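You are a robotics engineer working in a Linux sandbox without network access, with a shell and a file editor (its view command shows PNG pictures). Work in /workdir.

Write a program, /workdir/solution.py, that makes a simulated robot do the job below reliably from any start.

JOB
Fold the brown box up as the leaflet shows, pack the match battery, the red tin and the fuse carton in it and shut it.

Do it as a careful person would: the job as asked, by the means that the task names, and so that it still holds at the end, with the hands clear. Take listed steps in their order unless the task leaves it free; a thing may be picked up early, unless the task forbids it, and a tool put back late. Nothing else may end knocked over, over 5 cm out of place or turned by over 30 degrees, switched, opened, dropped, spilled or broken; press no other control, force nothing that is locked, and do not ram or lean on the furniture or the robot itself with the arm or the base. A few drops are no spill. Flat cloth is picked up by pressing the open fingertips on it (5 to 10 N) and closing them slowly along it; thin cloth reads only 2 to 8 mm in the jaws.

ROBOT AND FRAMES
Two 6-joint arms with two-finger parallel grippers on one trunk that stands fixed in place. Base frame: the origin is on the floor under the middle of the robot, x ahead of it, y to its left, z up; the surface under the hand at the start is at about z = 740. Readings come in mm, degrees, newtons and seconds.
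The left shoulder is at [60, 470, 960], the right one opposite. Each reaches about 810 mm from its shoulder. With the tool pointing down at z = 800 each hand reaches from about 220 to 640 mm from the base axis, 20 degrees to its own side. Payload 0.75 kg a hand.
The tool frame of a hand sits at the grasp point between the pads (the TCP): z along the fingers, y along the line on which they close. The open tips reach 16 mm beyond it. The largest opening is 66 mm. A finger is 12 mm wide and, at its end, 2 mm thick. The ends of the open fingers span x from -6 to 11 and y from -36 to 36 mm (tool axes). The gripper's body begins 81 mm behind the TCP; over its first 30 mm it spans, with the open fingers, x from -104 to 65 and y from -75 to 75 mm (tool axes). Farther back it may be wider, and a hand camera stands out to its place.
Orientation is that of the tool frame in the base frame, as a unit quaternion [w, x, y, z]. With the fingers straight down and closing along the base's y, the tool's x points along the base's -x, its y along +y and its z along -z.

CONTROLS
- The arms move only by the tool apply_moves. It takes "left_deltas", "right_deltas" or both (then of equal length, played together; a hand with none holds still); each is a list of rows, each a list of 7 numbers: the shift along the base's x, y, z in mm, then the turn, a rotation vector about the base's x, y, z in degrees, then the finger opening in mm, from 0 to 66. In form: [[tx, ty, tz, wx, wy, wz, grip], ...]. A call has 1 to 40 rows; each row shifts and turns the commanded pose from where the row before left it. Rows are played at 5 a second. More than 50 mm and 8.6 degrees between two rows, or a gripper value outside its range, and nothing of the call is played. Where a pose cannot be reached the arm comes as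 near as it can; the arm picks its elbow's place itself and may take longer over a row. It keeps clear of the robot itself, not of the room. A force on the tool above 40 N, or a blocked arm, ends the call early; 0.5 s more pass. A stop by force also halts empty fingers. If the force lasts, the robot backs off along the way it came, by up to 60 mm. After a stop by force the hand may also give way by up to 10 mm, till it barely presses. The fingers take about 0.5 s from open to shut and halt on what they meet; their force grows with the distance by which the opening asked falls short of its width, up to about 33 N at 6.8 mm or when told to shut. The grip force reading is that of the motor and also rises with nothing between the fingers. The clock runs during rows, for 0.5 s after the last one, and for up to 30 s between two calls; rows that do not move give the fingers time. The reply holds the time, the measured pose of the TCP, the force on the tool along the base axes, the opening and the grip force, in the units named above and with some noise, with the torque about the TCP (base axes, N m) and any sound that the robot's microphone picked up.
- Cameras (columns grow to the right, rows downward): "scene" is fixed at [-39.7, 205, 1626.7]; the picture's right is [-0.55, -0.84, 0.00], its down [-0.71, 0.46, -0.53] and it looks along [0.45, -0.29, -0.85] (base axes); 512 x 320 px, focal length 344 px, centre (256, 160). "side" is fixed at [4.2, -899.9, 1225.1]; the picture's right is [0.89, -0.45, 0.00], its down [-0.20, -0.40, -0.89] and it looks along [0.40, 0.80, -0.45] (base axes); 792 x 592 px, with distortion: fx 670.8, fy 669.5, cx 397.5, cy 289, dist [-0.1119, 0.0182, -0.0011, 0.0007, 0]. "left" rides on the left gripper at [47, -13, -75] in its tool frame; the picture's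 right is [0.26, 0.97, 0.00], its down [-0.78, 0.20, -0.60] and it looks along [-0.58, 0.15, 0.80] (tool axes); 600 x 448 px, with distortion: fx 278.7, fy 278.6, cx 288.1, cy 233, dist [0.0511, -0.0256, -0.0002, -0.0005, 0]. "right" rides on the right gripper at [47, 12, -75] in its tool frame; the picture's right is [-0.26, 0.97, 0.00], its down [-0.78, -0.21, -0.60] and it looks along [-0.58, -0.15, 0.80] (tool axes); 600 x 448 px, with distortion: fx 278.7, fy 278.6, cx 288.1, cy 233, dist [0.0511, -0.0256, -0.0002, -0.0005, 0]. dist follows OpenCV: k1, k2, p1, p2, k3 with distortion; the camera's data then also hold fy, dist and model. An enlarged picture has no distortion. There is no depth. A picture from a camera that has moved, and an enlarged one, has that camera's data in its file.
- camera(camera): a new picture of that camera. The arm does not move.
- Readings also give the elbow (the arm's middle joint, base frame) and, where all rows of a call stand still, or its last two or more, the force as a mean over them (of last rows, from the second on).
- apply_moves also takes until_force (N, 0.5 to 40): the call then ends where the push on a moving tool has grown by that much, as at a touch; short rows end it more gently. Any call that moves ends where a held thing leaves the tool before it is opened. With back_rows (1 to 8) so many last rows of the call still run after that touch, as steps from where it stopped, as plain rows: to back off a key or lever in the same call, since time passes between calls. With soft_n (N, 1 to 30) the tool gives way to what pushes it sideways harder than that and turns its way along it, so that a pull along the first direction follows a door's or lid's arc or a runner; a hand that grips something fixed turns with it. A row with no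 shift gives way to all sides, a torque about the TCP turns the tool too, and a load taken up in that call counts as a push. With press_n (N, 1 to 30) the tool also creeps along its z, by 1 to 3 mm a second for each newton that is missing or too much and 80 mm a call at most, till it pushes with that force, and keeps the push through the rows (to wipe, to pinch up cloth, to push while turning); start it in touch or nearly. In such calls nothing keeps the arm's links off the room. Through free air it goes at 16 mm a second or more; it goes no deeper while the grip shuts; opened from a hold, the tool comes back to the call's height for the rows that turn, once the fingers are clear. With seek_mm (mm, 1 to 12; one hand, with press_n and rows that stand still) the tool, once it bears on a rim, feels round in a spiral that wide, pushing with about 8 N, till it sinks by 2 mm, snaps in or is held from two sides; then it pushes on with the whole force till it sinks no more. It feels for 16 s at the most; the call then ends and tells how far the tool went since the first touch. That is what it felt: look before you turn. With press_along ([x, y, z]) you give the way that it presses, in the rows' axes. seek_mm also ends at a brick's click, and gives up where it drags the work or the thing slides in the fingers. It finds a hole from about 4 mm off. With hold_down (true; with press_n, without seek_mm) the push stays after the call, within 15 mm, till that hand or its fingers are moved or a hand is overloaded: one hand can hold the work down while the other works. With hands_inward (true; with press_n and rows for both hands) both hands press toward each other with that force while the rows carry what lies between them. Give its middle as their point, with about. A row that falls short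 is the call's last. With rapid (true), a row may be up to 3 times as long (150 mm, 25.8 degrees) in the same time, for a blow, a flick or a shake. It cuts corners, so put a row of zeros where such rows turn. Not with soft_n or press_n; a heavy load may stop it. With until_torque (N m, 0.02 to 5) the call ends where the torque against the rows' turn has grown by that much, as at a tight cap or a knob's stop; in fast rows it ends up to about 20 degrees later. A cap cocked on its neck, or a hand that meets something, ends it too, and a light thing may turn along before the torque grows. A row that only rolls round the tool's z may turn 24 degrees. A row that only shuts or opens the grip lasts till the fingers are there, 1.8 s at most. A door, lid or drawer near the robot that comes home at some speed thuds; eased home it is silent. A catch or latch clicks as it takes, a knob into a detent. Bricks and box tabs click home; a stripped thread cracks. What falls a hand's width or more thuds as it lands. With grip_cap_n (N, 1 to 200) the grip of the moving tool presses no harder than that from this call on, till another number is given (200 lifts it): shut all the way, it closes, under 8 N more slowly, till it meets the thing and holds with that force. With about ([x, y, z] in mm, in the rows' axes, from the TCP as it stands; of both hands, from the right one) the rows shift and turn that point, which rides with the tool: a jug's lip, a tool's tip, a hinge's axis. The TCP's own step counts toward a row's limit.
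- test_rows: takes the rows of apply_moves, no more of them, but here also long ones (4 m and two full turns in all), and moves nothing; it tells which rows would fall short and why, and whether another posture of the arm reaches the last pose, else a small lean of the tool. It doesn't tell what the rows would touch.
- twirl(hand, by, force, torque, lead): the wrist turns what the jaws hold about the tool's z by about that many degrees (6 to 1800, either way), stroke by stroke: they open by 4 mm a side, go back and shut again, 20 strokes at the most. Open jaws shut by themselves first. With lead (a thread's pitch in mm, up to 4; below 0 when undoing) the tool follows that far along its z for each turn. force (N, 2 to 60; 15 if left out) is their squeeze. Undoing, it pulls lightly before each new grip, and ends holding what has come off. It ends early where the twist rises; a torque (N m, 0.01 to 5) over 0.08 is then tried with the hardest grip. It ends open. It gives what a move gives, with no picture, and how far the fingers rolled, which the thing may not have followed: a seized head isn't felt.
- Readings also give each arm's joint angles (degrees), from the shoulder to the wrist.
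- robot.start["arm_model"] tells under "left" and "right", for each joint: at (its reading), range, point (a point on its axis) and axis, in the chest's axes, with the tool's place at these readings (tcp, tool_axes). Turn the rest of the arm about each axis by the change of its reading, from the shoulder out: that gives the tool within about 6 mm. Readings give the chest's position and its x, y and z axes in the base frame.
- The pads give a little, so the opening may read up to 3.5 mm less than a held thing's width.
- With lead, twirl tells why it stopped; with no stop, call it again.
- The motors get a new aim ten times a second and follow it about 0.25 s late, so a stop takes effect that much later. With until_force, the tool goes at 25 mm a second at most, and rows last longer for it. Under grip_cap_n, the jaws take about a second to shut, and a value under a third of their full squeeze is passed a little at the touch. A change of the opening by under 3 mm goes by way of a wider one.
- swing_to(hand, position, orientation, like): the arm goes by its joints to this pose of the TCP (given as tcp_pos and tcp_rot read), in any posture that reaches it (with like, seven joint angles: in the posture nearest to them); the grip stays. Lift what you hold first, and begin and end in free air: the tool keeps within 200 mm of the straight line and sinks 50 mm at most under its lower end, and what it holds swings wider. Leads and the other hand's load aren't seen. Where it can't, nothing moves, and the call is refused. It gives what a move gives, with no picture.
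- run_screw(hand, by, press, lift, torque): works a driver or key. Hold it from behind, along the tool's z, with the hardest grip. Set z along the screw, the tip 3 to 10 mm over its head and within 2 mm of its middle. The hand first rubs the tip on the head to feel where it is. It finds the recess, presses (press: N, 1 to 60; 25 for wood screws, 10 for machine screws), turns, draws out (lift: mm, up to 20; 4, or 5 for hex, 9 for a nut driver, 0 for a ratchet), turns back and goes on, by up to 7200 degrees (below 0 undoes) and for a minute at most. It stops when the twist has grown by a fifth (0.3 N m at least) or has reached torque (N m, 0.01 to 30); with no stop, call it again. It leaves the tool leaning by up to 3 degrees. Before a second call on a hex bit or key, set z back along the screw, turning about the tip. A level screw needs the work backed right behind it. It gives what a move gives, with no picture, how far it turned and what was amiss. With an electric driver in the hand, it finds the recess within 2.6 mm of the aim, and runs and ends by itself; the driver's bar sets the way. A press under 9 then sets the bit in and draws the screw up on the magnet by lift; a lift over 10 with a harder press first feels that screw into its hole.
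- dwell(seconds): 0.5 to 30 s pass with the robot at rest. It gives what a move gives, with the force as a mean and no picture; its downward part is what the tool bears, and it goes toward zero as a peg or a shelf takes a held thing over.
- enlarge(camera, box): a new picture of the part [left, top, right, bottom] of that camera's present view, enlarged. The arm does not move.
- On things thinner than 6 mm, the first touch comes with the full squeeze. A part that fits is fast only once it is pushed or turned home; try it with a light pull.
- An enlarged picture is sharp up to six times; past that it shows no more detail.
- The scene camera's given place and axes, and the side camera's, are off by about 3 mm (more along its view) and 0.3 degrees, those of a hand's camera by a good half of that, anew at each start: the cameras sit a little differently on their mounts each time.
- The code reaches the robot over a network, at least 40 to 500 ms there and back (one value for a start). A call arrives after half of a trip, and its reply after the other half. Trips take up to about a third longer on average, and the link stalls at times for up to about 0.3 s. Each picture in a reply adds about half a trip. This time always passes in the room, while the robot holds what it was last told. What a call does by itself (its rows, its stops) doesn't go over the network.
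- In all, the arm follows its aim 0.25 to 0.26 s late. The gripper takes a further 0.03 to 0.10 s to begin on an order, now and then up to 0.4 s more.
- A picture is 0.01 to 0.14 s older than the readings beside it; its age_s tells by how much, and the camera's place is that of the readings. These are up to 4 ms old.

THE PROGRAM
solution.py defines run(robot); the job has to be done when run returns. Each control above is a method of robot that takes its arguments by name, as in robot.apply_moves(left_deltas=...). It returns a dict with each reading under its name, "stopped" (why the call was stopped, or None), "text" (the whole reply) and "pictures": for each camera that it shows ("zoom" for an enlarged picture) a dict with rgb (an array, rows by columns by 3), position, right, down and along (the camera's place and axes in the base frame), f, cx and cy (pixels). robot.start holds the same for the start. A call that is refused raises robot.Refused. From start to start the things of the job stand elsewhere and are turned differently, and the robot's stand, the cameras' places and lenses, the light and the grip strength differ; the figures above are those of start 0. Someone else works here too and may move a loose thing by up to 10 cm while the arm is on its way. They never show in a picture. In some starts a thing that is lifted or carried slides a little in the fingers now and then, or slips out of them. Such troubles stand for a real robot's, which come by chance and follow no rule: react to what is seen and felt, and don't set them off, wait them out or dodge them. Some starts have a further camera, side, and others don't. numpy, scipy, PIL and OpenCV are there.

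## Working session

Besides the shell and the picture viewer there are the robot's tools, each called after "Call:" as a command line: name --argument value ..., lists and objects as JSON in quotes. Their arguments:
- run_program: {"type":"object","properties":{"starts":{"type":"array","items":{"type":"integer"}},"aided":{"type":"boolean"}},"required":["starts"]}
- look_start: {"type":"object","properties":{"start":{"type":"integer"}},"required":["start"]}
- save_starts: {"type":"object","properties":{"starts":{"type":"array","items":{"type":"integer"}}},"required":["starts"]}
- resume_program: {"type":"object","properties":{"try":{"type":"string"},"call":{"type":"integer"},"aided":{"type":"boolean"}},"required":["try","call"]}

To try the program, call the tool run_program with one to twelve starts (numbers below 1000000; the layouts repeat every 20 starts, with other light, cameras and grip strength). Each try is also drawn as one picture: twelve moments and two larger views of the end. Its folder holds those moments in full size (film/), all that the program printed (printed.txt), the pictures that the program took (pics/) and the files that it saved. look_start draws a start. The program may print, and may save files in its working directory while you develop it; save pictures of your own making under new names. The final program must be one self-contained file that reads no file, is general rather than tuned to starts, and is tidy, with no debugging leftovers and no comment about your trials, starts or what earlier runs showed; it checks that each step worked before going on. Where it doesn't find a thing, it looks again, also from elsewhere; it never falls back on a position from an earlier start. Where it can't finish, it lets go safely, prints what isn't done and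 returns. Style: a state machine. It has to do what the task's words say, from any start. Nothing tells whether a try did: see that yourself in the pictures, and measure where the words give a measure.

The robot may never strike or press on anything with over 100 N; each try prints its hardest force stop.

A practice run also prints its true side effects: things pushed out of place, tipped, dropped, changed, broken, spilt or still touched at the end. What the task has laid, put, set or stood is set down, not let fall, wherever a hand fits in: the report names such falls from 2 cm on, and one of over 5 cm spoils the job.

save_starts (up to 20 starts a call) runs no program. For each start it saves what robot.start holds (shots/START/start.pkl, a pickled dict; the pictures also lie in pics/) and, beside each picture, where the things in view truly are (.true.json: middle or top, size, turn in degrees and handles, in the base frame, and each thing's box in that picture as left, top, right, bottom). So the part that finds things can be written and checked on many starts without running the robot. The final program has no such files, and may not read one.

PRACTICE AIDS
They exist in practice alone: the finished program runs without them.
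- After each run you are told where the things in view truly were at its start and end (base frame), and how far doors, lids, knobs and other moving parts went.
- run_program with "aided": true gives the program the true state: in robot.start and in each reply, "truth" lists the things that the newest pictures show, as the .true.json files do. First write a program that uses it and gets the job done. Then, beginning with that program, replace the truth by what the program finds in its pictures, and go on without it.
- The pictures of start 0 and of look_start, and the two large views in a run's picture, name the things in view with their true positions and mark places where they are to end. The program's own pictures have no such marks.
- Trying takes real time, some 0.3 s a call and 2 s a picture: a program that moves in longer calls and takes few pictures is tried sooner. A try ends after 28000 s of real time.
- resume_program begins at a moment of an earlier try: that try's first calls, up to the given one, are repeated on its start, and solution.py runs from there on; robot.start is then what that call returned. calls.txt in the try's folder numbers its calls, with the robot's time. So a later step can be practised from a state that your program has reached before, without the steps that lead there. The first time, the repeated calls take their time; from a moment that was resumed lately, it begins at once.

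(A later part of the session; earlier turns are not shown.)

```bash
cd /workdir; ls runs runs/002_start0 runs/002_start0/pics; head -c 1500 runs/002_start0/printed.txt; cat runs/002_start0/calls.txt; python3 -c "
import cv2,glob,numpy as np
f=sorted(glob.glob('runs/002_start0/pics/*zoom*.png'));print(f)
ims=[cv2.resize(cv2.imread(x),(594,441)) for x in f]
cv2.imwrite('my/leaf.png',np.vstack([np.hstack(ims[1+r*3:4+r*3]) for r in range(3)]))
"
```

```text
runs:
002_start0

runs/002_start0:
calls.txt
film
film.png
pics
printed.txt
solution.py

runs/002_start0/pics:
000_left.json
000_left.png
000_right.json
000_right.png
000_scene.json
000_scene.png
000_side.json
000_side.png
001_zoom.json
001_zoom.png
002_zoom.json
002_zoom.png
003_zoom.json
003_zoom.png
004_zoom.json
004_zoom.png
005_zoom.json
005_zoom.png
006_zoom.json
006_zoom.png
007_zoom.json
007_zoom.png
008_zoom.json
008_zoom.png
009_zoom.json
009_zoom.png
010_zoom.json
010_zoom.png
['Refused', '_answer', '_n', 'start']
dict_keys(['stopped', 'text', 'clock', 'left_tcp_pos', 'left_tcp_rot', 'left_force', 'left_torque', 'left_finger_gap', 'left_gripper_force', 'left_joint angles', 'left_elbow', 'right_tcp_pos', 'right_tcp_rot', 'right_force', 'right_torque', 'right_finger_gap', 'right_gripper_force', 'right_joint angles', 'right_elbow', 'chest position', 'chest axes', 'truth', 'pictures', 'arm_model'])
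{'name': 'brown box', 'centre': [327.0, -145.0, 741.0], 'size': [203.0, 173.0, 3.0], 'yaw': 159.0, 'tilt': 0, 'foot_top_z': [740.0, 743.0]}
{'name': 'match battery', 'centre': [519.0, 178.0, 749.0], 'size': [34.0, 96.0, 19.0], 'yaw': 97.0, 'tilt': 0, 'foot_top_z': [740.0, 759.0]}
{'name': 'brown box inside', 'top': [326.0, -147.0, 743.0], 'size': [176.0, 136.0], 'yaw': 159.0}
{'name': 'red tin', 'centre': [451.0, 98.0, 751.0], 'size': [50.0, 50.0, 22.0], 'yaw': 135.0, 'tilt': 0, 'foot_top_z': [740.0, 761.0]}
{'name': 'fuse carton', 'centre': [327.0, 149.0, 750.0], 'size': [62.0, 42.0, 21.0], 'yaw': -114.0, 'tilt': 0, 'foot_top_z': [740.0, 761.0]}
{'name': 'brown box inner wall', 'centre': [389.0, 13.0, 741.0], 'handles': [[395.0, 29.0, 741.0]], 'moves': 'turns', 'axis': [0.93, -0.37, 0.0], 'pivot': [379.0, -11.0, 741.0], 'now': -0.0, 'shut_open': [90.0, 0.0]}
{'name': 'brown box wall top', 'centre': [378.0, -14.0, 741.0], 'moves': 'turns', 'axis': [0.93, -0.37, 0.0], 'pivot': [377.0, -17.0, 741.0], 'now': -0.0, 'shut_open': [90.0, 0.0]}
{'name': 'brown box f1 0.1 s enlarge
2 0.5 s enlarge
3 0.8 s enlarge
4 1.1 s enlarge
5 1.4 s enlarge
6 1.7 s enlarge
7 2.0 s enlarge
8 2.3 s enlarge
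9 2.6 s enlarge
10 3.0 s enlarge
['runs/002_start0/pics/001_zoom.png', 'runs/002_start0/pics/002_zoom.png', 'runs/002_start0/pics/003_zoom.png', 'runs/002_start0/pics/004_zoom.png', 'runs/002_start0/pics/005_zoom.png', 'runs/002_start0/pics/006_zoom.png', 'runs/002_start0/pics/007_zoom.png', 'runs/002_start0/pics/008_zoom.png', 'runs/002_start0/pics/009_zoom.png', 'runs/002_start0/pics/010_zoom.png']
```

View /workdir/my/leaf.png

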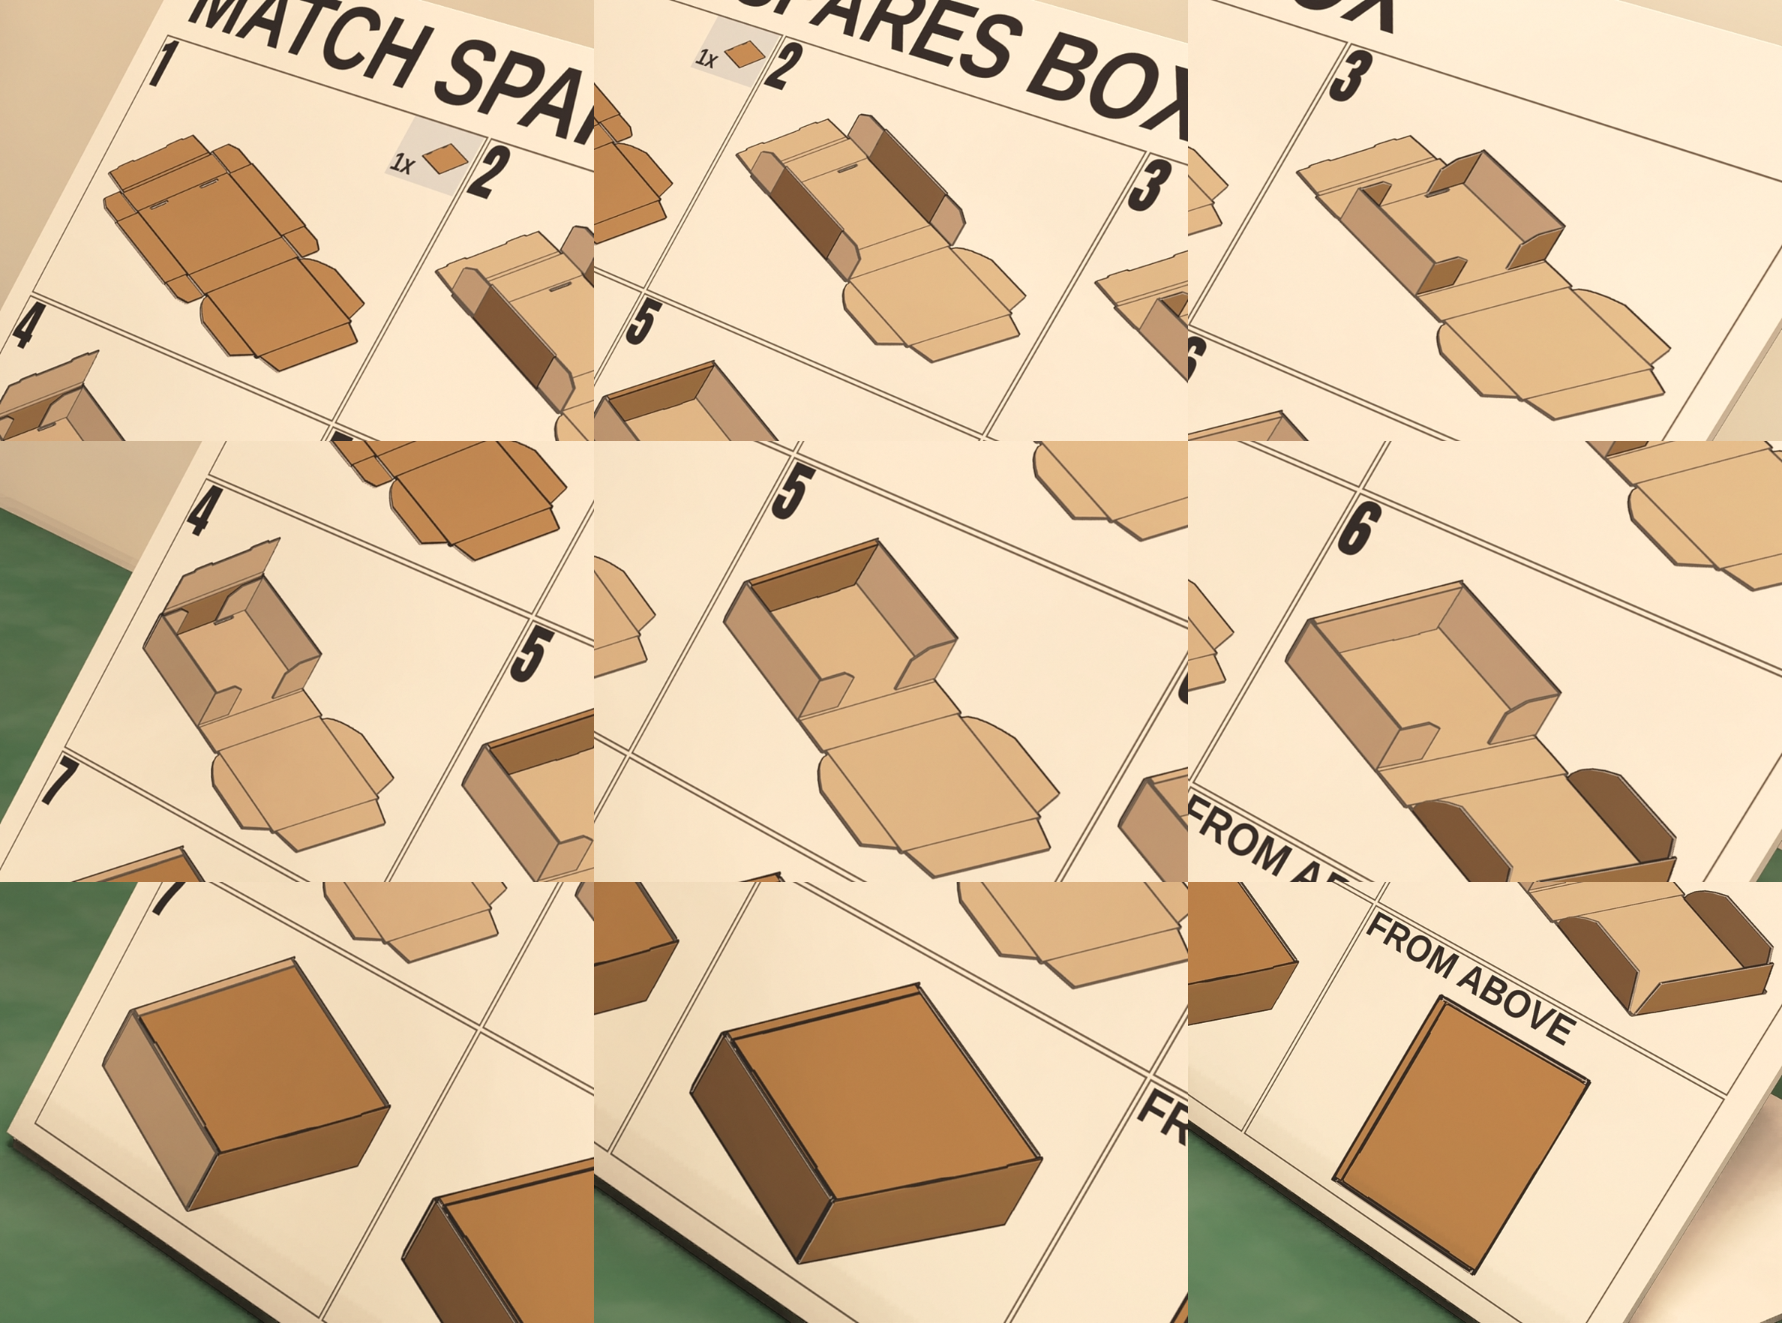

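```bash
cd /workdir; cat > my/geo.py <<'EOF'
import json,glob,numpy as np,cv2,pickle,collections
acc=collections.defaultdict(list)
for s in range(20):
    th={}
    for f in glob.glob(f'shots/{s}/pics/*.true.json'):
        for t in json.load(open(f))['things']: th[t['name']]=t
    b=th['brown box']; c=np.array(b['centre'])
    # fit the yaw from the hinges
    a=np.array(th['brown box front wall']['centre'])-np.array(th['brown box lid']['centre']) if 'brown box lid' in th else None
    yaw=np.arctan2(a[1],a[0])-np.pi/2
    R=np.array([[np.cos(yaw),-np.sin(yaw),0],[np.sin(yaw),np.cos(yaw),0],[0,0,1]])
    for n,t in th.items():
        if 'pivot' in t:
            acc[n].append(np.r_[R.T@(t['centre']-c),R.T@(t['pivot']-c),R.T@np.array(t['axis']),R.T@(t['handles'][0]-c) if 'handles' in t else [0,0,0],t['now'],t['shut_open']])
np.set_printoptions(precision=1,suppress=True,linewidth=200)
for n,v in acc.items(): print(f'{n:30s}',len(v),np.mean(v,0))
EOF
python3 my/geo.py
cat > my/rect.py <<'EOF'
import json,glob,numpy as np,cv2,pickle
def proj(p,P):
    d=P-p['position']; x=d@p['right']; y=d@p['down']; z=d@p['along']
    x=x/z;y=y/z
    if 'dist' in p:
        k1,k2,p1,p2,k3=p['dist']; r=x*x+y*y; g=1+k1*r+k2*r*r+k3*r**3
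        x,y=x*g+2*p1*x*y+p2*(r+2*x*x), y*g+p1*(r+2*y*y)+2*p2*x*y
    return p['f']*x+p['cx'],p.get('fy',p['f'])*y+p['cy']
out=[]
for s,cam in [(1,'side'),(9,'side'),(16,'side'),(17,'side')]:
    th={}
    for f in glob.glob(f'shots/{s}/pics/*.true.json'):
        for t in json.load(open(f))['things']: th[t['name']]=t
    c=np.array(th['brown box']['centre'])
    a=np.array(th['brown box front wall']['centre'])-np.array(th['brown box lid']['centre'])
    yaw=np.arctan2(a[1],a[0])-np.pi/2
    R=np.array([[np.cos(yaw),-np.sin(yaw),0],[np.sin(yaw),np.cos(yaw),0],[0,0,1]])
    p=pickle.load(open(f'shots/{s}/start.pkl','rb'))['pictures'][cam]
    u,v=np.meshgrid(np.arange(-180,180,.8),np.arange(220,-380,-.8))
    P=np.stack([u,v,0*u+1.5],-1)@R.T+c
    x,y=proj(p,P)
    out.append(cv2.remap(p['rgb'][...,::-1],x.astype('f4'),y.astype('f4'),cv2.INTER_CUBIC))
cv2.imwrite('my/rect.png',np.hstack(out))
EOF
python3 my/rect.py
```

```text
Traceback (most recent call last):
  File "/workdir/my/geo.py", line 10, in <module>
    yaw=np.arctan2(a[1],a[0])-np.pi/2
                   ~^^^
TypeError: 'NoneType' object is not subscriptable
```

View /workdir/my/rect.png

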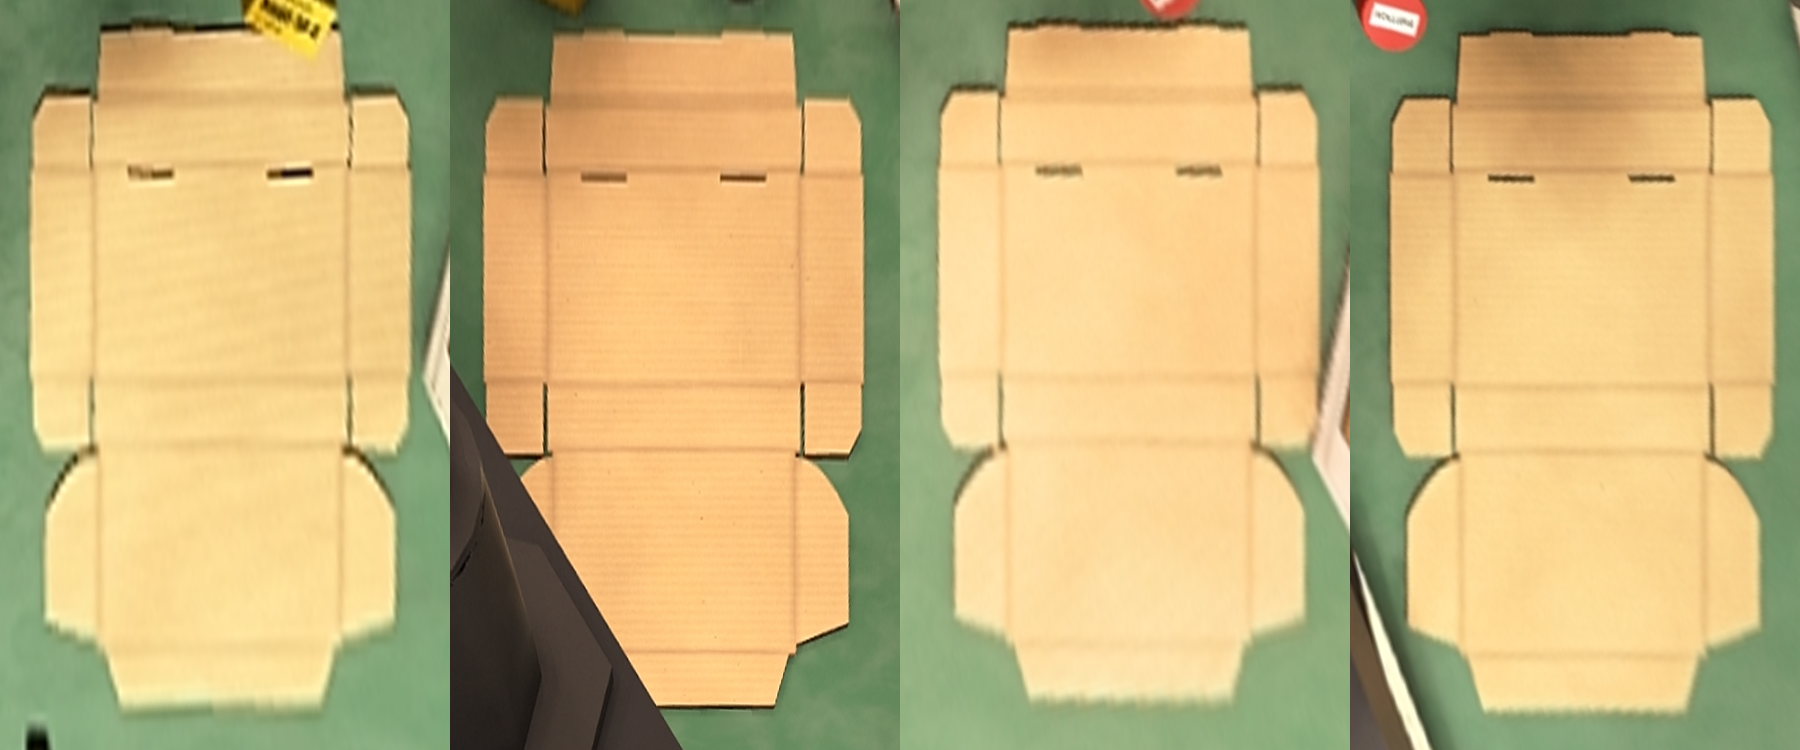

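```bash
cd /workdir; sed -i "s/    # fit the yaw from the hinges/    if 'brown box lid' not in th or 'brown box front wall' not in th: continue/" my/geo.py; python3 my/geo.py; cat shots/8/pics/*.true.json | python3 -c "
import sys,re
t=sys.stdin.read()
print(re.findall(r'\{\"name\": \"leaflet.*?\}',t))"; python3 -c "import mujoco" ; pip list 2>/dev/null
```

```text
brown box inner wall           16 [  0.2 169.4   0.   -0.  144.4   0.    1.   -0.    0.    0.1 186.6   0.    0.   90.    0. ]
brown box wall top             18 [  0.  141.1   0.    0.  137.5   0.    1.   -0.    0.    0.    0.    0.    0.   90.    0. ]
brown box front wall           18 [  0.1 112.2   0.    0.1  86.5   0.    1.   -0.    0.    0.    0.    0.    0.   90.    0. ]
brown box right front ear      16 [-127.   112.4    0.  -127.7   83.2    0.     1.     0.     0.  -122.8  135.2    0.     0.    90.     0. ]
brown box left side            18 [127.3  -0.1   0.  101.6   0.    0.   -0.   -1.    0.    0.    0.    0.    0.   90.    0. ]
brown box right side           17 [-127.    -0.     0.  -101.4   -0.     0.    -0.     1.     0.     0.     0.     0.     0.    90.     0. ]
brown box back wall            18 [   0.  -112.4    0.     0.2  -86.6    0.    -1.     0.     0.     0.     0.     0.     0.    90.     0. ]
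brown box left front ear       15 [127.1 112.4   0.  127.8  83.    0.    1.   -0.    0.  117.  135.2   0.    0.   90.    0. ]
brown box left back ear        16 [ 127.1 -111.9    0.   127.8  -83.2    0.    -1.     0.     0.   116.9 -133.8    0.     0.    90.     0. ]
brown box lid                  18 [   0.1 -219.3    0.     0.  -137.6    0.    -1.     0.     0.     0.     0.     0.     0.    90.     0. ]
brown box left lid wing        6 [ 117.1 -222.6    0.    97.4 -219.3    0.    -0.    -1.     0.   132.6 -234.3    0.     0.    90.     0. ]
brown box right back ear       14 [-126.8 -111.6    0.  -127.7  -83.3    0.    -1.    -0.     0.  -122.6 -133.7    0.     0.    90.     0. ]
brown box right lid wing       5 [-116.4 -222.3    0.   -96.8 -219.5    0.    -0.     1.     0.  -131.9 -234.4    0.     0.    90.     0. ]
['{"name": "leaflet", "centre": [665.0, -235.0, 873.0], "size": [420.0, 193.0, 265.0], "yaw": -94.0, "tilt": 0, "foot_top_z": [740.0, 1005.0], "box": [-36, 229, 192, 474]}', '{"name": "leaflet", "centre": [665.0, -235.0, 873.0], "size": [420.0, 193.0, 265.0], "yaw": -94.0, "tilt": 0, "foot_top_z": [740.0, 1005.0], "box": [147, 224, 515, 474]}', '{"name": "leaflet", "centre": [665.0, -235.0, 873.0], "size": [420.0, 193.0, 265.0], "yaw": -94.0, "tilt": 0, "foot_top_z": [740.0, 1005.0], "box": [280, 80, 382, 195]}', '{"name": "leaflet", "centre": [665.0, -235.0, 873.0], "size": [420.0, 193.0, 265.0], "yaw": -94.0, "tilt": 0, "foot_top_z": [740.0, 1005.0], "box": [208, 141, 474, 363]}']
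```

View /workdir/runs/002_start0/film.png

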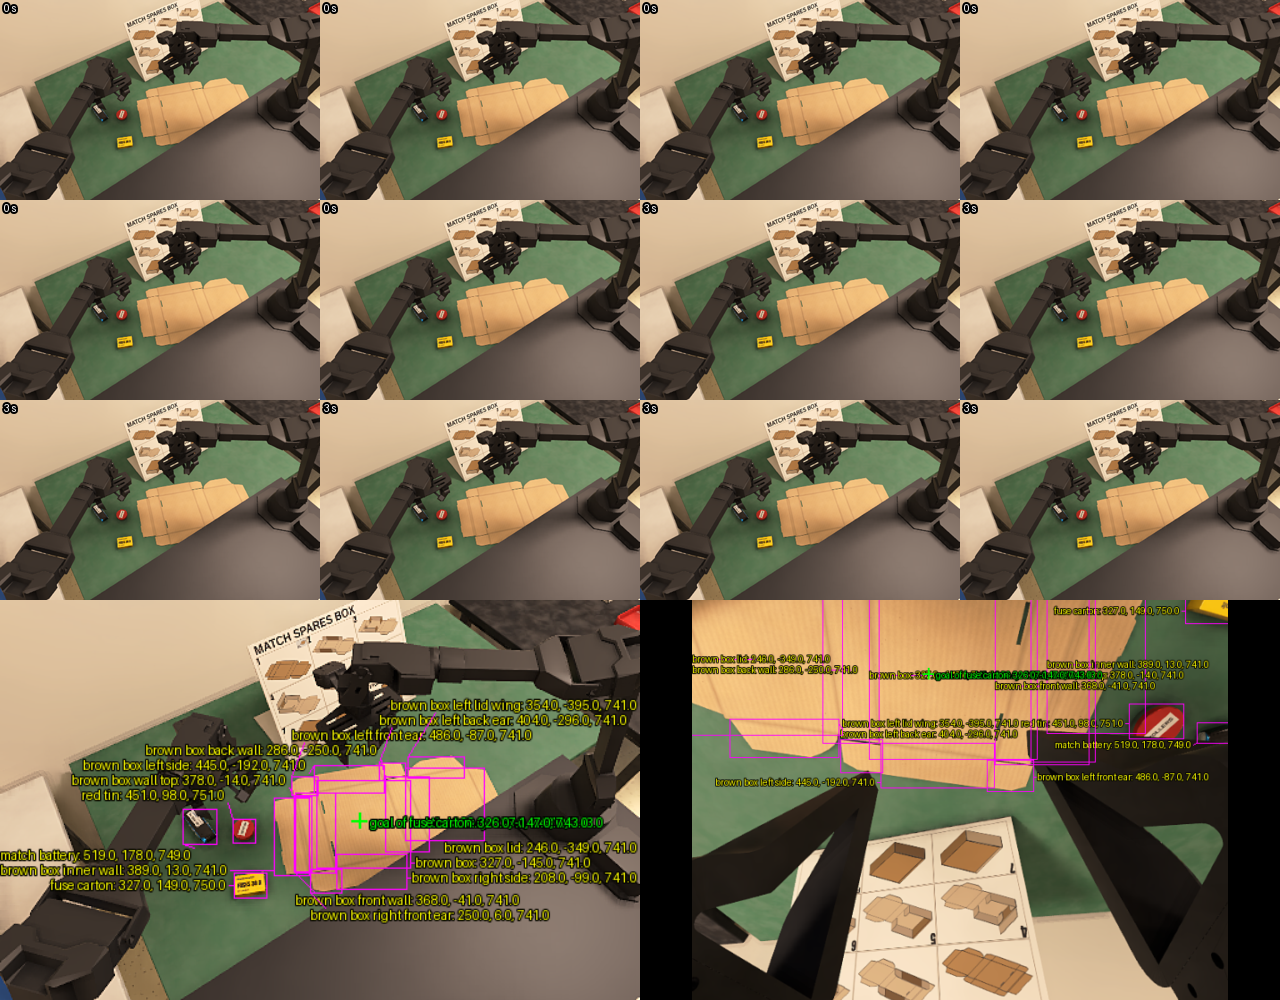

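```bash
cd /workdir; cat > solution.py <<'EOF'
import numpy as np, cv2, os, time
from scipy.spatial.transform import Rotation as Rot
def run(robot):
    print(os.getcwd())
    def show(r,tag=''):
        print(tag,r['clock'],r['stopped'],list(r.get('pictures',{})),'truth' in r and len(r['truth']))
        for h in ('right',): print('   ',h,r[h+'_tcp_pos'],r[h+'_tcp_rot'],r[h+'_force'],r[h+'_finger_gap'],r[h+'_joint angles'])
    show(robot.start)
    t=time.time()
    r=robot.apply_moves(right_deltas=[[0,0,0,0,0,0,66]]);show(r,'zero');print(r['text'],time.time()-t)
    r=robot.apply_moves(right_deltas=[[0,-20,-20,0,0,0,66]]*5);show(r,'y-100 z-100');print(time.time()-t)
    r=robot.apply_moves(right_deltas=[[0,0,0,0,0,0,66]]*3);show(r,'zero')
    r=robot.apply_moves(right_deltas=[[10,-10,0,0,0,0,66]]*5);show(r,'x+50 y-50')
    def zoom():
        r=robot.camera(camera='side');p=r['pictures']['side']
        d=np.array(last['right_tcp_pos'])+[0,0,60]-p['position']
        x=p['cx']+p['f']*(d@p['right'])/(d@p['along']);y=p['cy']+p['f']*(d@p['down'])/(d@p['along'])
        robot.enlarge(camera='side',box=[int(x-130),int(y-97),int(x+130),int(y+97)])
    last=r;zoom();print(time.time()-t)
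    last=robot.apply_moves(right_deltas=[[0,0,0,0,0,-6,66]]*5);show(last,'yaw-30');zoom()
    last=robot.apply_moves(right_deltas=[[0,0,0,0,0,0,0]]*3);show(last,'shut');zoom();robot.camera(camera='right')
    last=robot.apply_moves(right_deltas=[[0,0,0,0,0,7.5,0]]*12);show(last,'yaw+90');zoom()
    last=robot.apply_moves(right_deltas=[[0,0,0,0,0,0,66]]*3);show(last,'open');zoom()
    for d in (1,1,1,1,-1,-1,-1,-1,-1,-1):
        last=robot.apply_moves(right_deltas=[[2*d,0,0,0,0,0,66]]);show(last,f'x{2*d}')
    print(robot.test_rows(right_deltas=[[-50,0,0,0,0,0,66]]*6))
    print(robot.test_rows(left_deltas=[[0,-50,-20,0,0,0,66]]*6))
    print(time.time()-t)
EOF
```

```text
(no output)
```

Call:
run_program --starts '[0]' --aided true

```text
start 0: the program ran to its end; ended at 27 s after 31 calls; force stops 0; side effects: none; picture: runs/003_start0/film.png
truly, at the start (base frame, mm): brown box middle [327.0, -145.0, 741.0], turned 159.0 degrees; match battery middle [519.0, 178.0, 749.0], turned 97.0 degrees; brown box inside top [326.0, -147.0, 743.0], turned 159.0 degrees; red tin middle [451.0, 98.0, 751.0], turned 135.0 degrees; fuse carton middle [327.0, 149.0, 750.0], turned -114.0 degrees; brown box inner wall middle [389.0, 13.0, 741.0], turned to -0.0 degrees (shut 90.0, open 0.0); brown box wall top middle [378.0, -14.0, 741.0], turned to -0.0 degrees (shut 90.0, open 0.0); brown box front wall middle [368.0, -41.0, 741.0], turned to -0.0 degrees (shut 90.0, open 0.0); brown box right front ear middle [250.0, 6.0, 741.0], turned to -0.0 degrees (shut 90.0, open 0.0); brown box left side middle [445.0, -192.0, 741.0], turned to 0.0 degrees (shut 90.0, open 0.0); brown box right side middle [208.0, -99.0, 741.0], turned to 0.0 degrees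 (shut 90.0, open 0.0); brown box back wall middle [286.0, -250.0, 741.0], turned to -0.0 degrees (shut 90.0, open 0.0); brown box left front ear middle [486.0, -87.0, 741.0], turned to -0.0 degrees (shut 90.0, open 0.0); brown box left back ear middle [404.0, -296.0, 741.0], turned to 0.0 degrees (shut 90.0, open 0.0); brown box lid middle [246.0, -349.0, 741.0], turned to -0.0 degrees (shut 90.0, open 0.0); brown box left lid wing middle [354.0, -395.0, 741.0], turned to 0.0 degrees (shut 90.0, open 0.0)
truly, at the end (base frame, mm): brown box middle [327.0, -145.0, 741.0], turned 159.0 degrees; match battery middle [519.0, 178.0, 749.0], turned 97.0 degrees; brown box inside top [326.0, -147.0, 743.0], turned 159.0 degrees; red tin middle [451.0, 98.0, 751.0], turned 135.0 degrees; fuse carton middle [327.0, 149.0, 750.0], turned -114.0 degrees; brown box left back ear middle [404.0, -296.0, 741.0], turned to 0.0 degrees (shut 90.0, open 0.0); brown box back wall middle [286.0, -250.0, 741.0], turned to -0.0 degrees (shut 90.0, open 0.0); brown box left side middle [445.0, -192.0, 741.0], turned to 0.0 degrees (shut 90.0, open 0.0); brown box left lid wing middle [354.0, -395.0, 741.0], turned to 0.0 degrees (shut 90.0, open 0.0); brown box lid middle [246.0, -349.0, 741.0], turned to -0.0 degrees (shut 90.0, open 0.0); brown box inner wall middle [389.0, 13.0, 741.0], turned to -0.0 degrees (shut 90.0, open 0.0); brown box wall top middle [378.0, -14.0, 741.0], turned to -0.0 degrees (shut 90.0, open 0.0); brown box left front ear middle [486.0, -87.0, 741.0], turned to -0.0 degrees (shut 90.0, open 0.0); brown box right back ear middle [168.0, -203.0, 741.0], turned to 0.0 degrees (shut 90.0, open 0.0); brown box front wall middle [368.0, -41.0, 741.0], turned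 to -0.0 degrees (shut 90.0, open 0.0); leaflet middle [661.0, -301.0, 873.0], turned -89.0 degrees
truly, parts that move: brown box inner wall turns from 90 (shut) to 0 (open) degrees: -0 at the start, -0 to -0 on the way, -0 at the end; brown box wall top turns from 90 (shut) to 0 (open) degrees: -0 at the start, -0 to -0 on the way, -0 at the end; brown box front wall turns from 90 (shut) to 0 (open) degrees: -0 at the start, -0 to -0 on the way, -0 at the end; brown box right front ear turns from 90 (shut) to 0 (open) degrees: -0 at the start, -0 to -0 on the way, -0 at the end; brown box left side turns from 90 (shut) to 0 (open) degrees: 0 at the start, 0 to 0 on the way, 0 at the end; brown box right side turns from 90 (shut) to 0 (open) degrees: 0 at the start, 0 to 0 on the way, 0 at the end; brown box back wall turns from 90 (shut) to 0 (open) degrees: -0 at the start, -0 to -0 on the way, -0 at the end; brown box left front ear turns from 90 (shut) to 0 (open) degrees: -0 at the start, -0 to -0 on the way, -0 at the end
 'yaw': 159.0}, {'name': 'red tin', 'centre': [451.0, 98.0, 751.0], 'size': [50.0, 50.0, 22.0], 'yaw': 135.0, 'tilt': 0, 'foot_top_z': [740.0, 761.0]}, {'name': 'fuse carton', 'centre': [327.0, 149.0, 750.0], 'size': [62.0, 42.0, 21.0], 'yaw': -114.0, 'tilt': 0, 'foot_top_z': [740.0, 761.0]}, {'name': 'brown box left back ear', 'centre': [404.0, -296.0, 741.0], 'handles': [[386.0, -312.0, 741.0]], 'moves': 'turns', 'axis': [-0.93, 0.37, 0.0], 'pivot': [415.0, -269.0, 741.0], 'now': 0.0, 'shut_open': [90.0, 0.0]}, {'name': 'brown box back wall', 'centre': [286.0, -250.0, 741.0], 'moves': 'turns', 'axis': [-0.93, 0.37, 0.0], 'pivot': [295.0, -226.0, 741.0], 'now': -0.0, 'shut_open': [90.0, 0.0]}, {'name': 'brown box left side', 'centre': [445.0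, -192.0, 741.0], 'moves': 'turns', 'axis': [-0.37, -0.93, 0.0], 'pivot': [421.0, -182.0, 741.0], 'now': 0.0, 'shut_open': [90.0, 0.0]}, {'name': 'brown box left lid wing', 'centre': [354.0, -395.0, 741.0], 'handles': [[364.0, -412.0, 741.0]], 'moves': 'turns', 'axis': [-0.37, -0.93, 0.0], 'pivot': [337.0, -385.0, 741.0], 'now': 0.0, 'shut_open': [90.0, 0.0]}, {'name': 'brown box lid', 'centre': [246.0, -349.0, 741.0], 'moves': 'turns', 'axis': [-0.93, 0.37, 0.0], 'pivot': [276.0, -273.0, 741.0], 'now': -0.0, 'shut_open': [90.0, 0.0]}, {'name': 'brown box inner wall', 'centre': [389.0, 13.0, 741.0], 'handles': [[395.0, 29.0, 741.0]], 'moves': 'turns', 'axis': [0.93, -0.37, 0.0], 'pivot': [379.0, -11.0, 741.0], 'now': -0.0, 'shut_open': [90.0, 0.0]}, {'name': 'brown box wall top', 'centre': [378.0, -14.0, 741.0], 'moves': 'turns', 'axis': [0.93, -0.37, 0.0], 'pivot': [377.0, -17.0, 741.0], 'now': -0.0, 'shut_open': [90.0, 0.0]}, {'name': 'brown box left front ear', 'centre': [486.0, -87.0, 741.0], 'handles': [[485.0, -62.0, 741.0]], 'moves': 'turns', 'axis': [0.93, -0.37, 0.0], 'pivot': [476.0, -114.0, 741.0], 'now': -0.0, 'shut_open': [90.0, 0.0]}, {'name': 'brown box front wall', 'centre': [368.0, -41.0, 741.0], 'moves': 'turns', 'axis': [0.93, -0.37, 0.0], 'pivot': [358.0, -65.0, 741.0], 'now': -0.0, 'shut_open': [90.0, 0.0]}, {'name': 'leaflet', 'centre': [661.0, -301.0, 873.0], 'size': [420.0, 193.0, 265.0], 'yaw': -89.0, 'tilt': 0, 'foot_top_z': [740.0, 1005.0]}, {'name': 'brown box lid flap', 'centre': [209.0, -445.0, 741.0], 'handles': [[204.0, -457.0, 741.0]], 'moves': 'turns', 'axis': [-0.93, 0.37, 0.0], 'pivot': [217.0, -425.0, 741.0], 'now': 0.0, 'shut_open': [90.0, 0.0]}], 'pictures': {}}
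33.39344382286072
```

```bash
cd /workdir; cut -c1-420 runs/003_start0/printed.txt | grep -v '^left_\|^chest'; ls runs/003_start0/pics | grep png | tr '\n' ' '; python3 -c "
import cv2,glob,numpy as np
f=sorted(glob.glob('runs/003_start0/pics/*zoom*.png'))+sorted(glob.glob('runs/003_start0/pics/*right*.png'))[-1:]
ims=[cv2.resize((255*(cv2.imread(x)/255.)**0.55).astype('u1'),(594,441)) for x in f]
cv2.imwrite('my/a.png',np.vstack([np.hstack(ims[r*3:3+r*3]) for r in range(2)]))
"
```

```text
/workdir/runs/003_start0
 0.0 None ['scene', 'right', 'left', 'side'] 16
    right [332.3, -118.1, 1008.5] [-0.005, -0.002, 1.0, -0.007] [-0.4, 1.2, 0.2] 66.2 [52.3, 17.9, 0.0, 75.7, 0.0, 87.4, 52.0]
zero 0.8 None [] 16
    right [332.3, -118.1, 1008.5] [-0.005, -0.002, 1.0, -0.007] [-1.0, -1.2, -0.6] 66.2 [52.3, 17.9, 0.0, 75.7, 0.0, 87.4, 52.0]
clock: 0.8
right_tcp_pos: [332.3, -118.1, 1008.5]
right_tcp_rot: [-0.005, -0.002, 1.0, -0.007]
right_force: [-1.0, -1.2, -0.6]
right_mean force: [-1.1, -1.42, -1.43]
right_torque: [0.1, -0.12, -0.02]
right_finger_gap: 66.2
right_gripper_force: 0.0
right_joint angles: [52.3, 17.9, 0.0, 75.7, 0.0, 87.4, 52.0]
right_elbow: [150.1, -352.4, 1227.6]
right joints allow a turn about the tool's z of: [120.0, -220.0]
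y-100 z-100 2.6 None [] 16
    right [330.1, -219.0, 906.4] [-0.01, -0.001, 1.0, -0.01] [5.1, 5.3, -1.3] 66.2 [42.9, 9.7, 0.0, 108.0, 0.0, 64.0, 42.7]
3.0576369762420654
zero 3.9 None [] 16
    right [329.6, -219.4, 906.0] [-0.01, -0.002, 1.0, -0.01] [5.1, 4.7, -0.6] 66.2 [42.9, 9.6, 0.0, 108.3, 0.0, 63.8, 42.7]
x+50 y-50 5.6 None [] 16
    right [379.0, -270.2, 910.2] [-0.006, -0.001, 1.0, -0.003] [-5.4, -4.0, -1.3] 66.2 [32.0, 10.2, 0.0, 106.6, 0.1, 64.1, 31.9]
9.819414377212524
yaw-30 7.9 None [] 16
    right [379.3, -270.0, 910.4] [-0.005, 0.253, 0.967, -0.005] [-2.4, -2.2, -0.2] 66.2 [32.0, 10.2, 0.0, 106.5, 0.1, 64.2, 61.3]
shut 10.3 None [] 16
    right [379.5, -269.8, 910.6] [-0.005, 0.258, 0.966, -0.005] [-1.5, -0.6, -0.6] 0.0 [32.1, 10.2, 0.0, 106.5, 0.0, 64.2, 61.9]
yaw+90 14.3 None [] 16
    right [379.4, -269.2, 910.6] [-0.007, -0.501, 0.866, 0.001] [-2.5, -1.8, -0.9] 0.0 [32.1, 10.2, 0.0, 106.4, 0.2, 64.2, -28.2]
open 16.7 None [] 16
    right [379.3, -269.7, 911.0] [-0.008, -0.502, 0.865, 0.0] [-2.5, -2.3, 0.6] 66.2 [32.1, 10.2, 0.0, 106.3, 0.0, 64.4, -28.2]
x2 18.2 None [] 16
    right [379.5, -269.7, 910.8] [-0.008, -0.502, 0.865, 0.0] [-4.7, -1.8, 0.7] 66.2 [32.1, 10.3, 0.0, 106.3, 0.0, 64.4, -28.2]
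x2 19.1 None [] 16
    right [380.8, -269.0, 910.4] [-0.008, -0.502, 0.865, 0.0] [-5.3, -3.5, -0.8] 66.2 [32.0, 10.5, 0.0, 106.0, 0.0, 64.4, -28.2]
x2 20.0 None [] 16
    right [383.6, -269.6, 910.9] [-0.006, -0.502, 0.865, 0.001] [-5.3, -2.9, -0.4] 66.2 [31.8, 10.7, 0.0, 105.6, 0.0, 64.4, -28.5]
x2 20.9 None [] 16
    right [386.7, -268.5, 911.0] [-0.005, -0.502, 0.865, 0.001] [-6.0, -3.5, -0.7] 66.2 [31.6, 11.2, 0.0, 104.8, 0.0, 64.6, -28.6]
x-2 21.9 None [] 16
    right [386.8, -268.4, 911.1] [-0.005, -0.502, 0.865, 0.001] [1.2, 1.0, 0.8] 66.2 [31.6, 11.2, 0.0, 104.8, 0.0, 64.6, -28.6]
x-2 22.8 None [] 16
    right [386.6, -268.5, 910.9] [-0.006, -0.502, 0.865, 0.001] [3.8, 2.1, 1.2] 66.2 [31.7, 11.2, 0.0, 104.8, 0.0, 64.6, -28.6]
x-2 23.7 None [] 16
    right [384.2, -269.2, 909.0] [-0.01, -0.501, 0.865, 0.0] [5.0, 3.8, 0.6] 66.2 [31.8, 11.2, 0.0, 105.3, 0.0, 64.6, -28.5]
x-2 24.6 None [] 16
    right [381.9, -269.5, 907.4] [-0.013, -0.501, 0.865, 0.0] [6.2, 3.1, -0.4] 66.2 [31.9, 11.2, 0.0, 105.7, 0.0, 64.6, -28.3]
x-2 25.5 None [] 16
    right [379.9, -269.5, 907.0] [-0.013, -0.501, 0.866, 0.0] [7.3, 4.1, -0.5] 66.2 [32.1, 11.0, 0.0, 106.1, 0.0, 64.5, -28.1]
x-2 26.4 None [] 16
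    right [378.4, -269.8, 907.0] [-0.013, -0.501, 0.865, 0.0] [6.7, 3.5, -0.2] 66.2 [32.1, 10.7, 0.0, 106.4, 0.0, 64.4, -28.1]
{'stopped': None, 'text': 'every row is in reach', 'every row is in reach': '', 'truth': [{'name': 'brown box', 'centre': [327.0, -145.0, 741.0], 'size': [203.0, 173.0, 3.0], 'yaw': 159.0, 'tilt': 0, 'foot_top_z': [740.0, 743.0]}, {'name': 'match battery', 'centre': [519.0, 178.0, 749.0], 'size': [34.0, 96.0, 19.0], 'yaw': 97.0, 'tilt': 0, 'foot_top_z': [740.0, 759.0]}, {'name': 'brown box inside', 'top': [326.0, -14
{'stopped': None, 'text': 'left hand would fall short: row 3, 4, 5, 6 (row 3: the arm is stretched; short by 14.0 mm and 0.0 degrees; no clear posture reaches the last pose from here)', 'left hand would fall short': 'row 3, 4, 5, 6 (row 3: the arm is stretched; short by 14.0 mm and 0.0 degrees; no clear posture reaches the last pose from here)', 'truth': [{'name': 'brown box', 'centre': [327.0, -145.0, 741.0], 'size'
33.39344382286072
000_left.png 000_right.png 000_scene.png 000_side.png 006_side.png 007_zoom.png 009_side.png 010_zoom.png 012_side.png 013_zoom.png 015_right.png 017_side.png 018_zoom.png 021_side.png 022_zoom.png 
```

View /workdir/my/a.png

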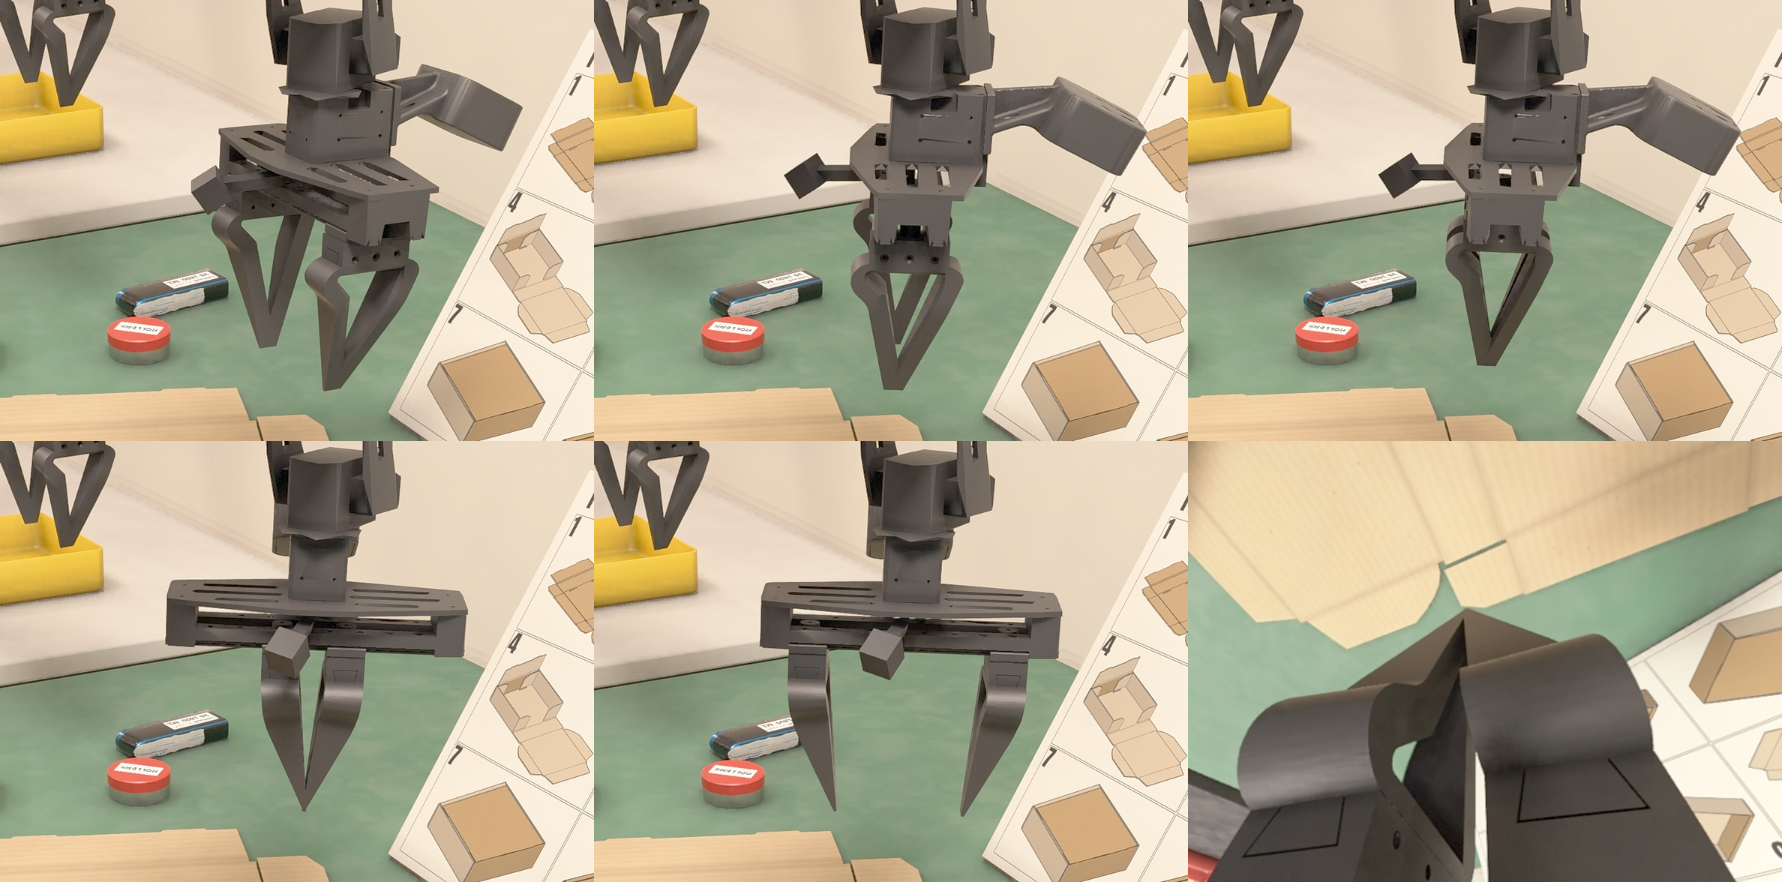

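```bash
cd /workdir; cat > my/top.py <<'EOF'
import json,glob,numpy as np,cv2,pickle,sys
sys.path.insert(0,'my')
def proj(p,P):
    d=P-p['position']; x=d@p['right']; y=d@p['down']; z=d@p['along']
    x=x/z;y=y/z
    bad=(z<10)|(x*x+y*y>2.5)
    if 'dist' in p:
        k1,k2,p1,p2,k3=p['dist']; r=x*x+y*y; g=1+k1*r+k2*r*r+k3*r**3
        x,y=x*g+2*p1*x*y+p2*(r+2*x*x), y*g+p1*(r+2*y*y)+2*p2*x*y
    return np.where(bad,-9,p['f']*x+p['cx']),p.get('fy',p['f'])*y+p['cy']
out=[]
for s,cam,z in [(0,'scene',833),(9,'scene',740),(1,'scene',740),(2,'scene',740),(8,'scene',833),(14,'side',740),(15,'side',740),(5,'side',740)]:
    p=pickle.load(open(f'shots/{s}/start.pkl','rb'))['pictures'][cam]
    y,x=np.meshgrid(np.arange(600,-700,-3.),np.arange(900,-100,-3.))
    a,b=proj(p,np.stack([x,y,0*x+z],-1))
    im=cv2.remap(p['rgb'][...,::-1],a.astype('f4'),b.astype('f4'),cv2.INTER_LINEAR)
    for X in range(0,900,100):
        r=int((900-X)/3); im[r,::3]=(255,255,0); cv2.putText(im,str(X),(0,r),0,.35,(255,0,255))
    for Y in range(-600,600,200):
        c=int((600-Y)/3); im[::3,c]=(255,255,0); cv2.putText(im,str(Y),(c,10),0,.35,(255,0,255))
    cv2.putText(im,f'{s} z={z}',(30,30),0,.5,(0,0,255))
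    out.append(im)
cv2.imwrite('my/a.png',np.vstack([np.hstack(out[:4]),np.hstack(out[4:])]))
EOF
python3 my/top.py
```

```text
(no output)
```

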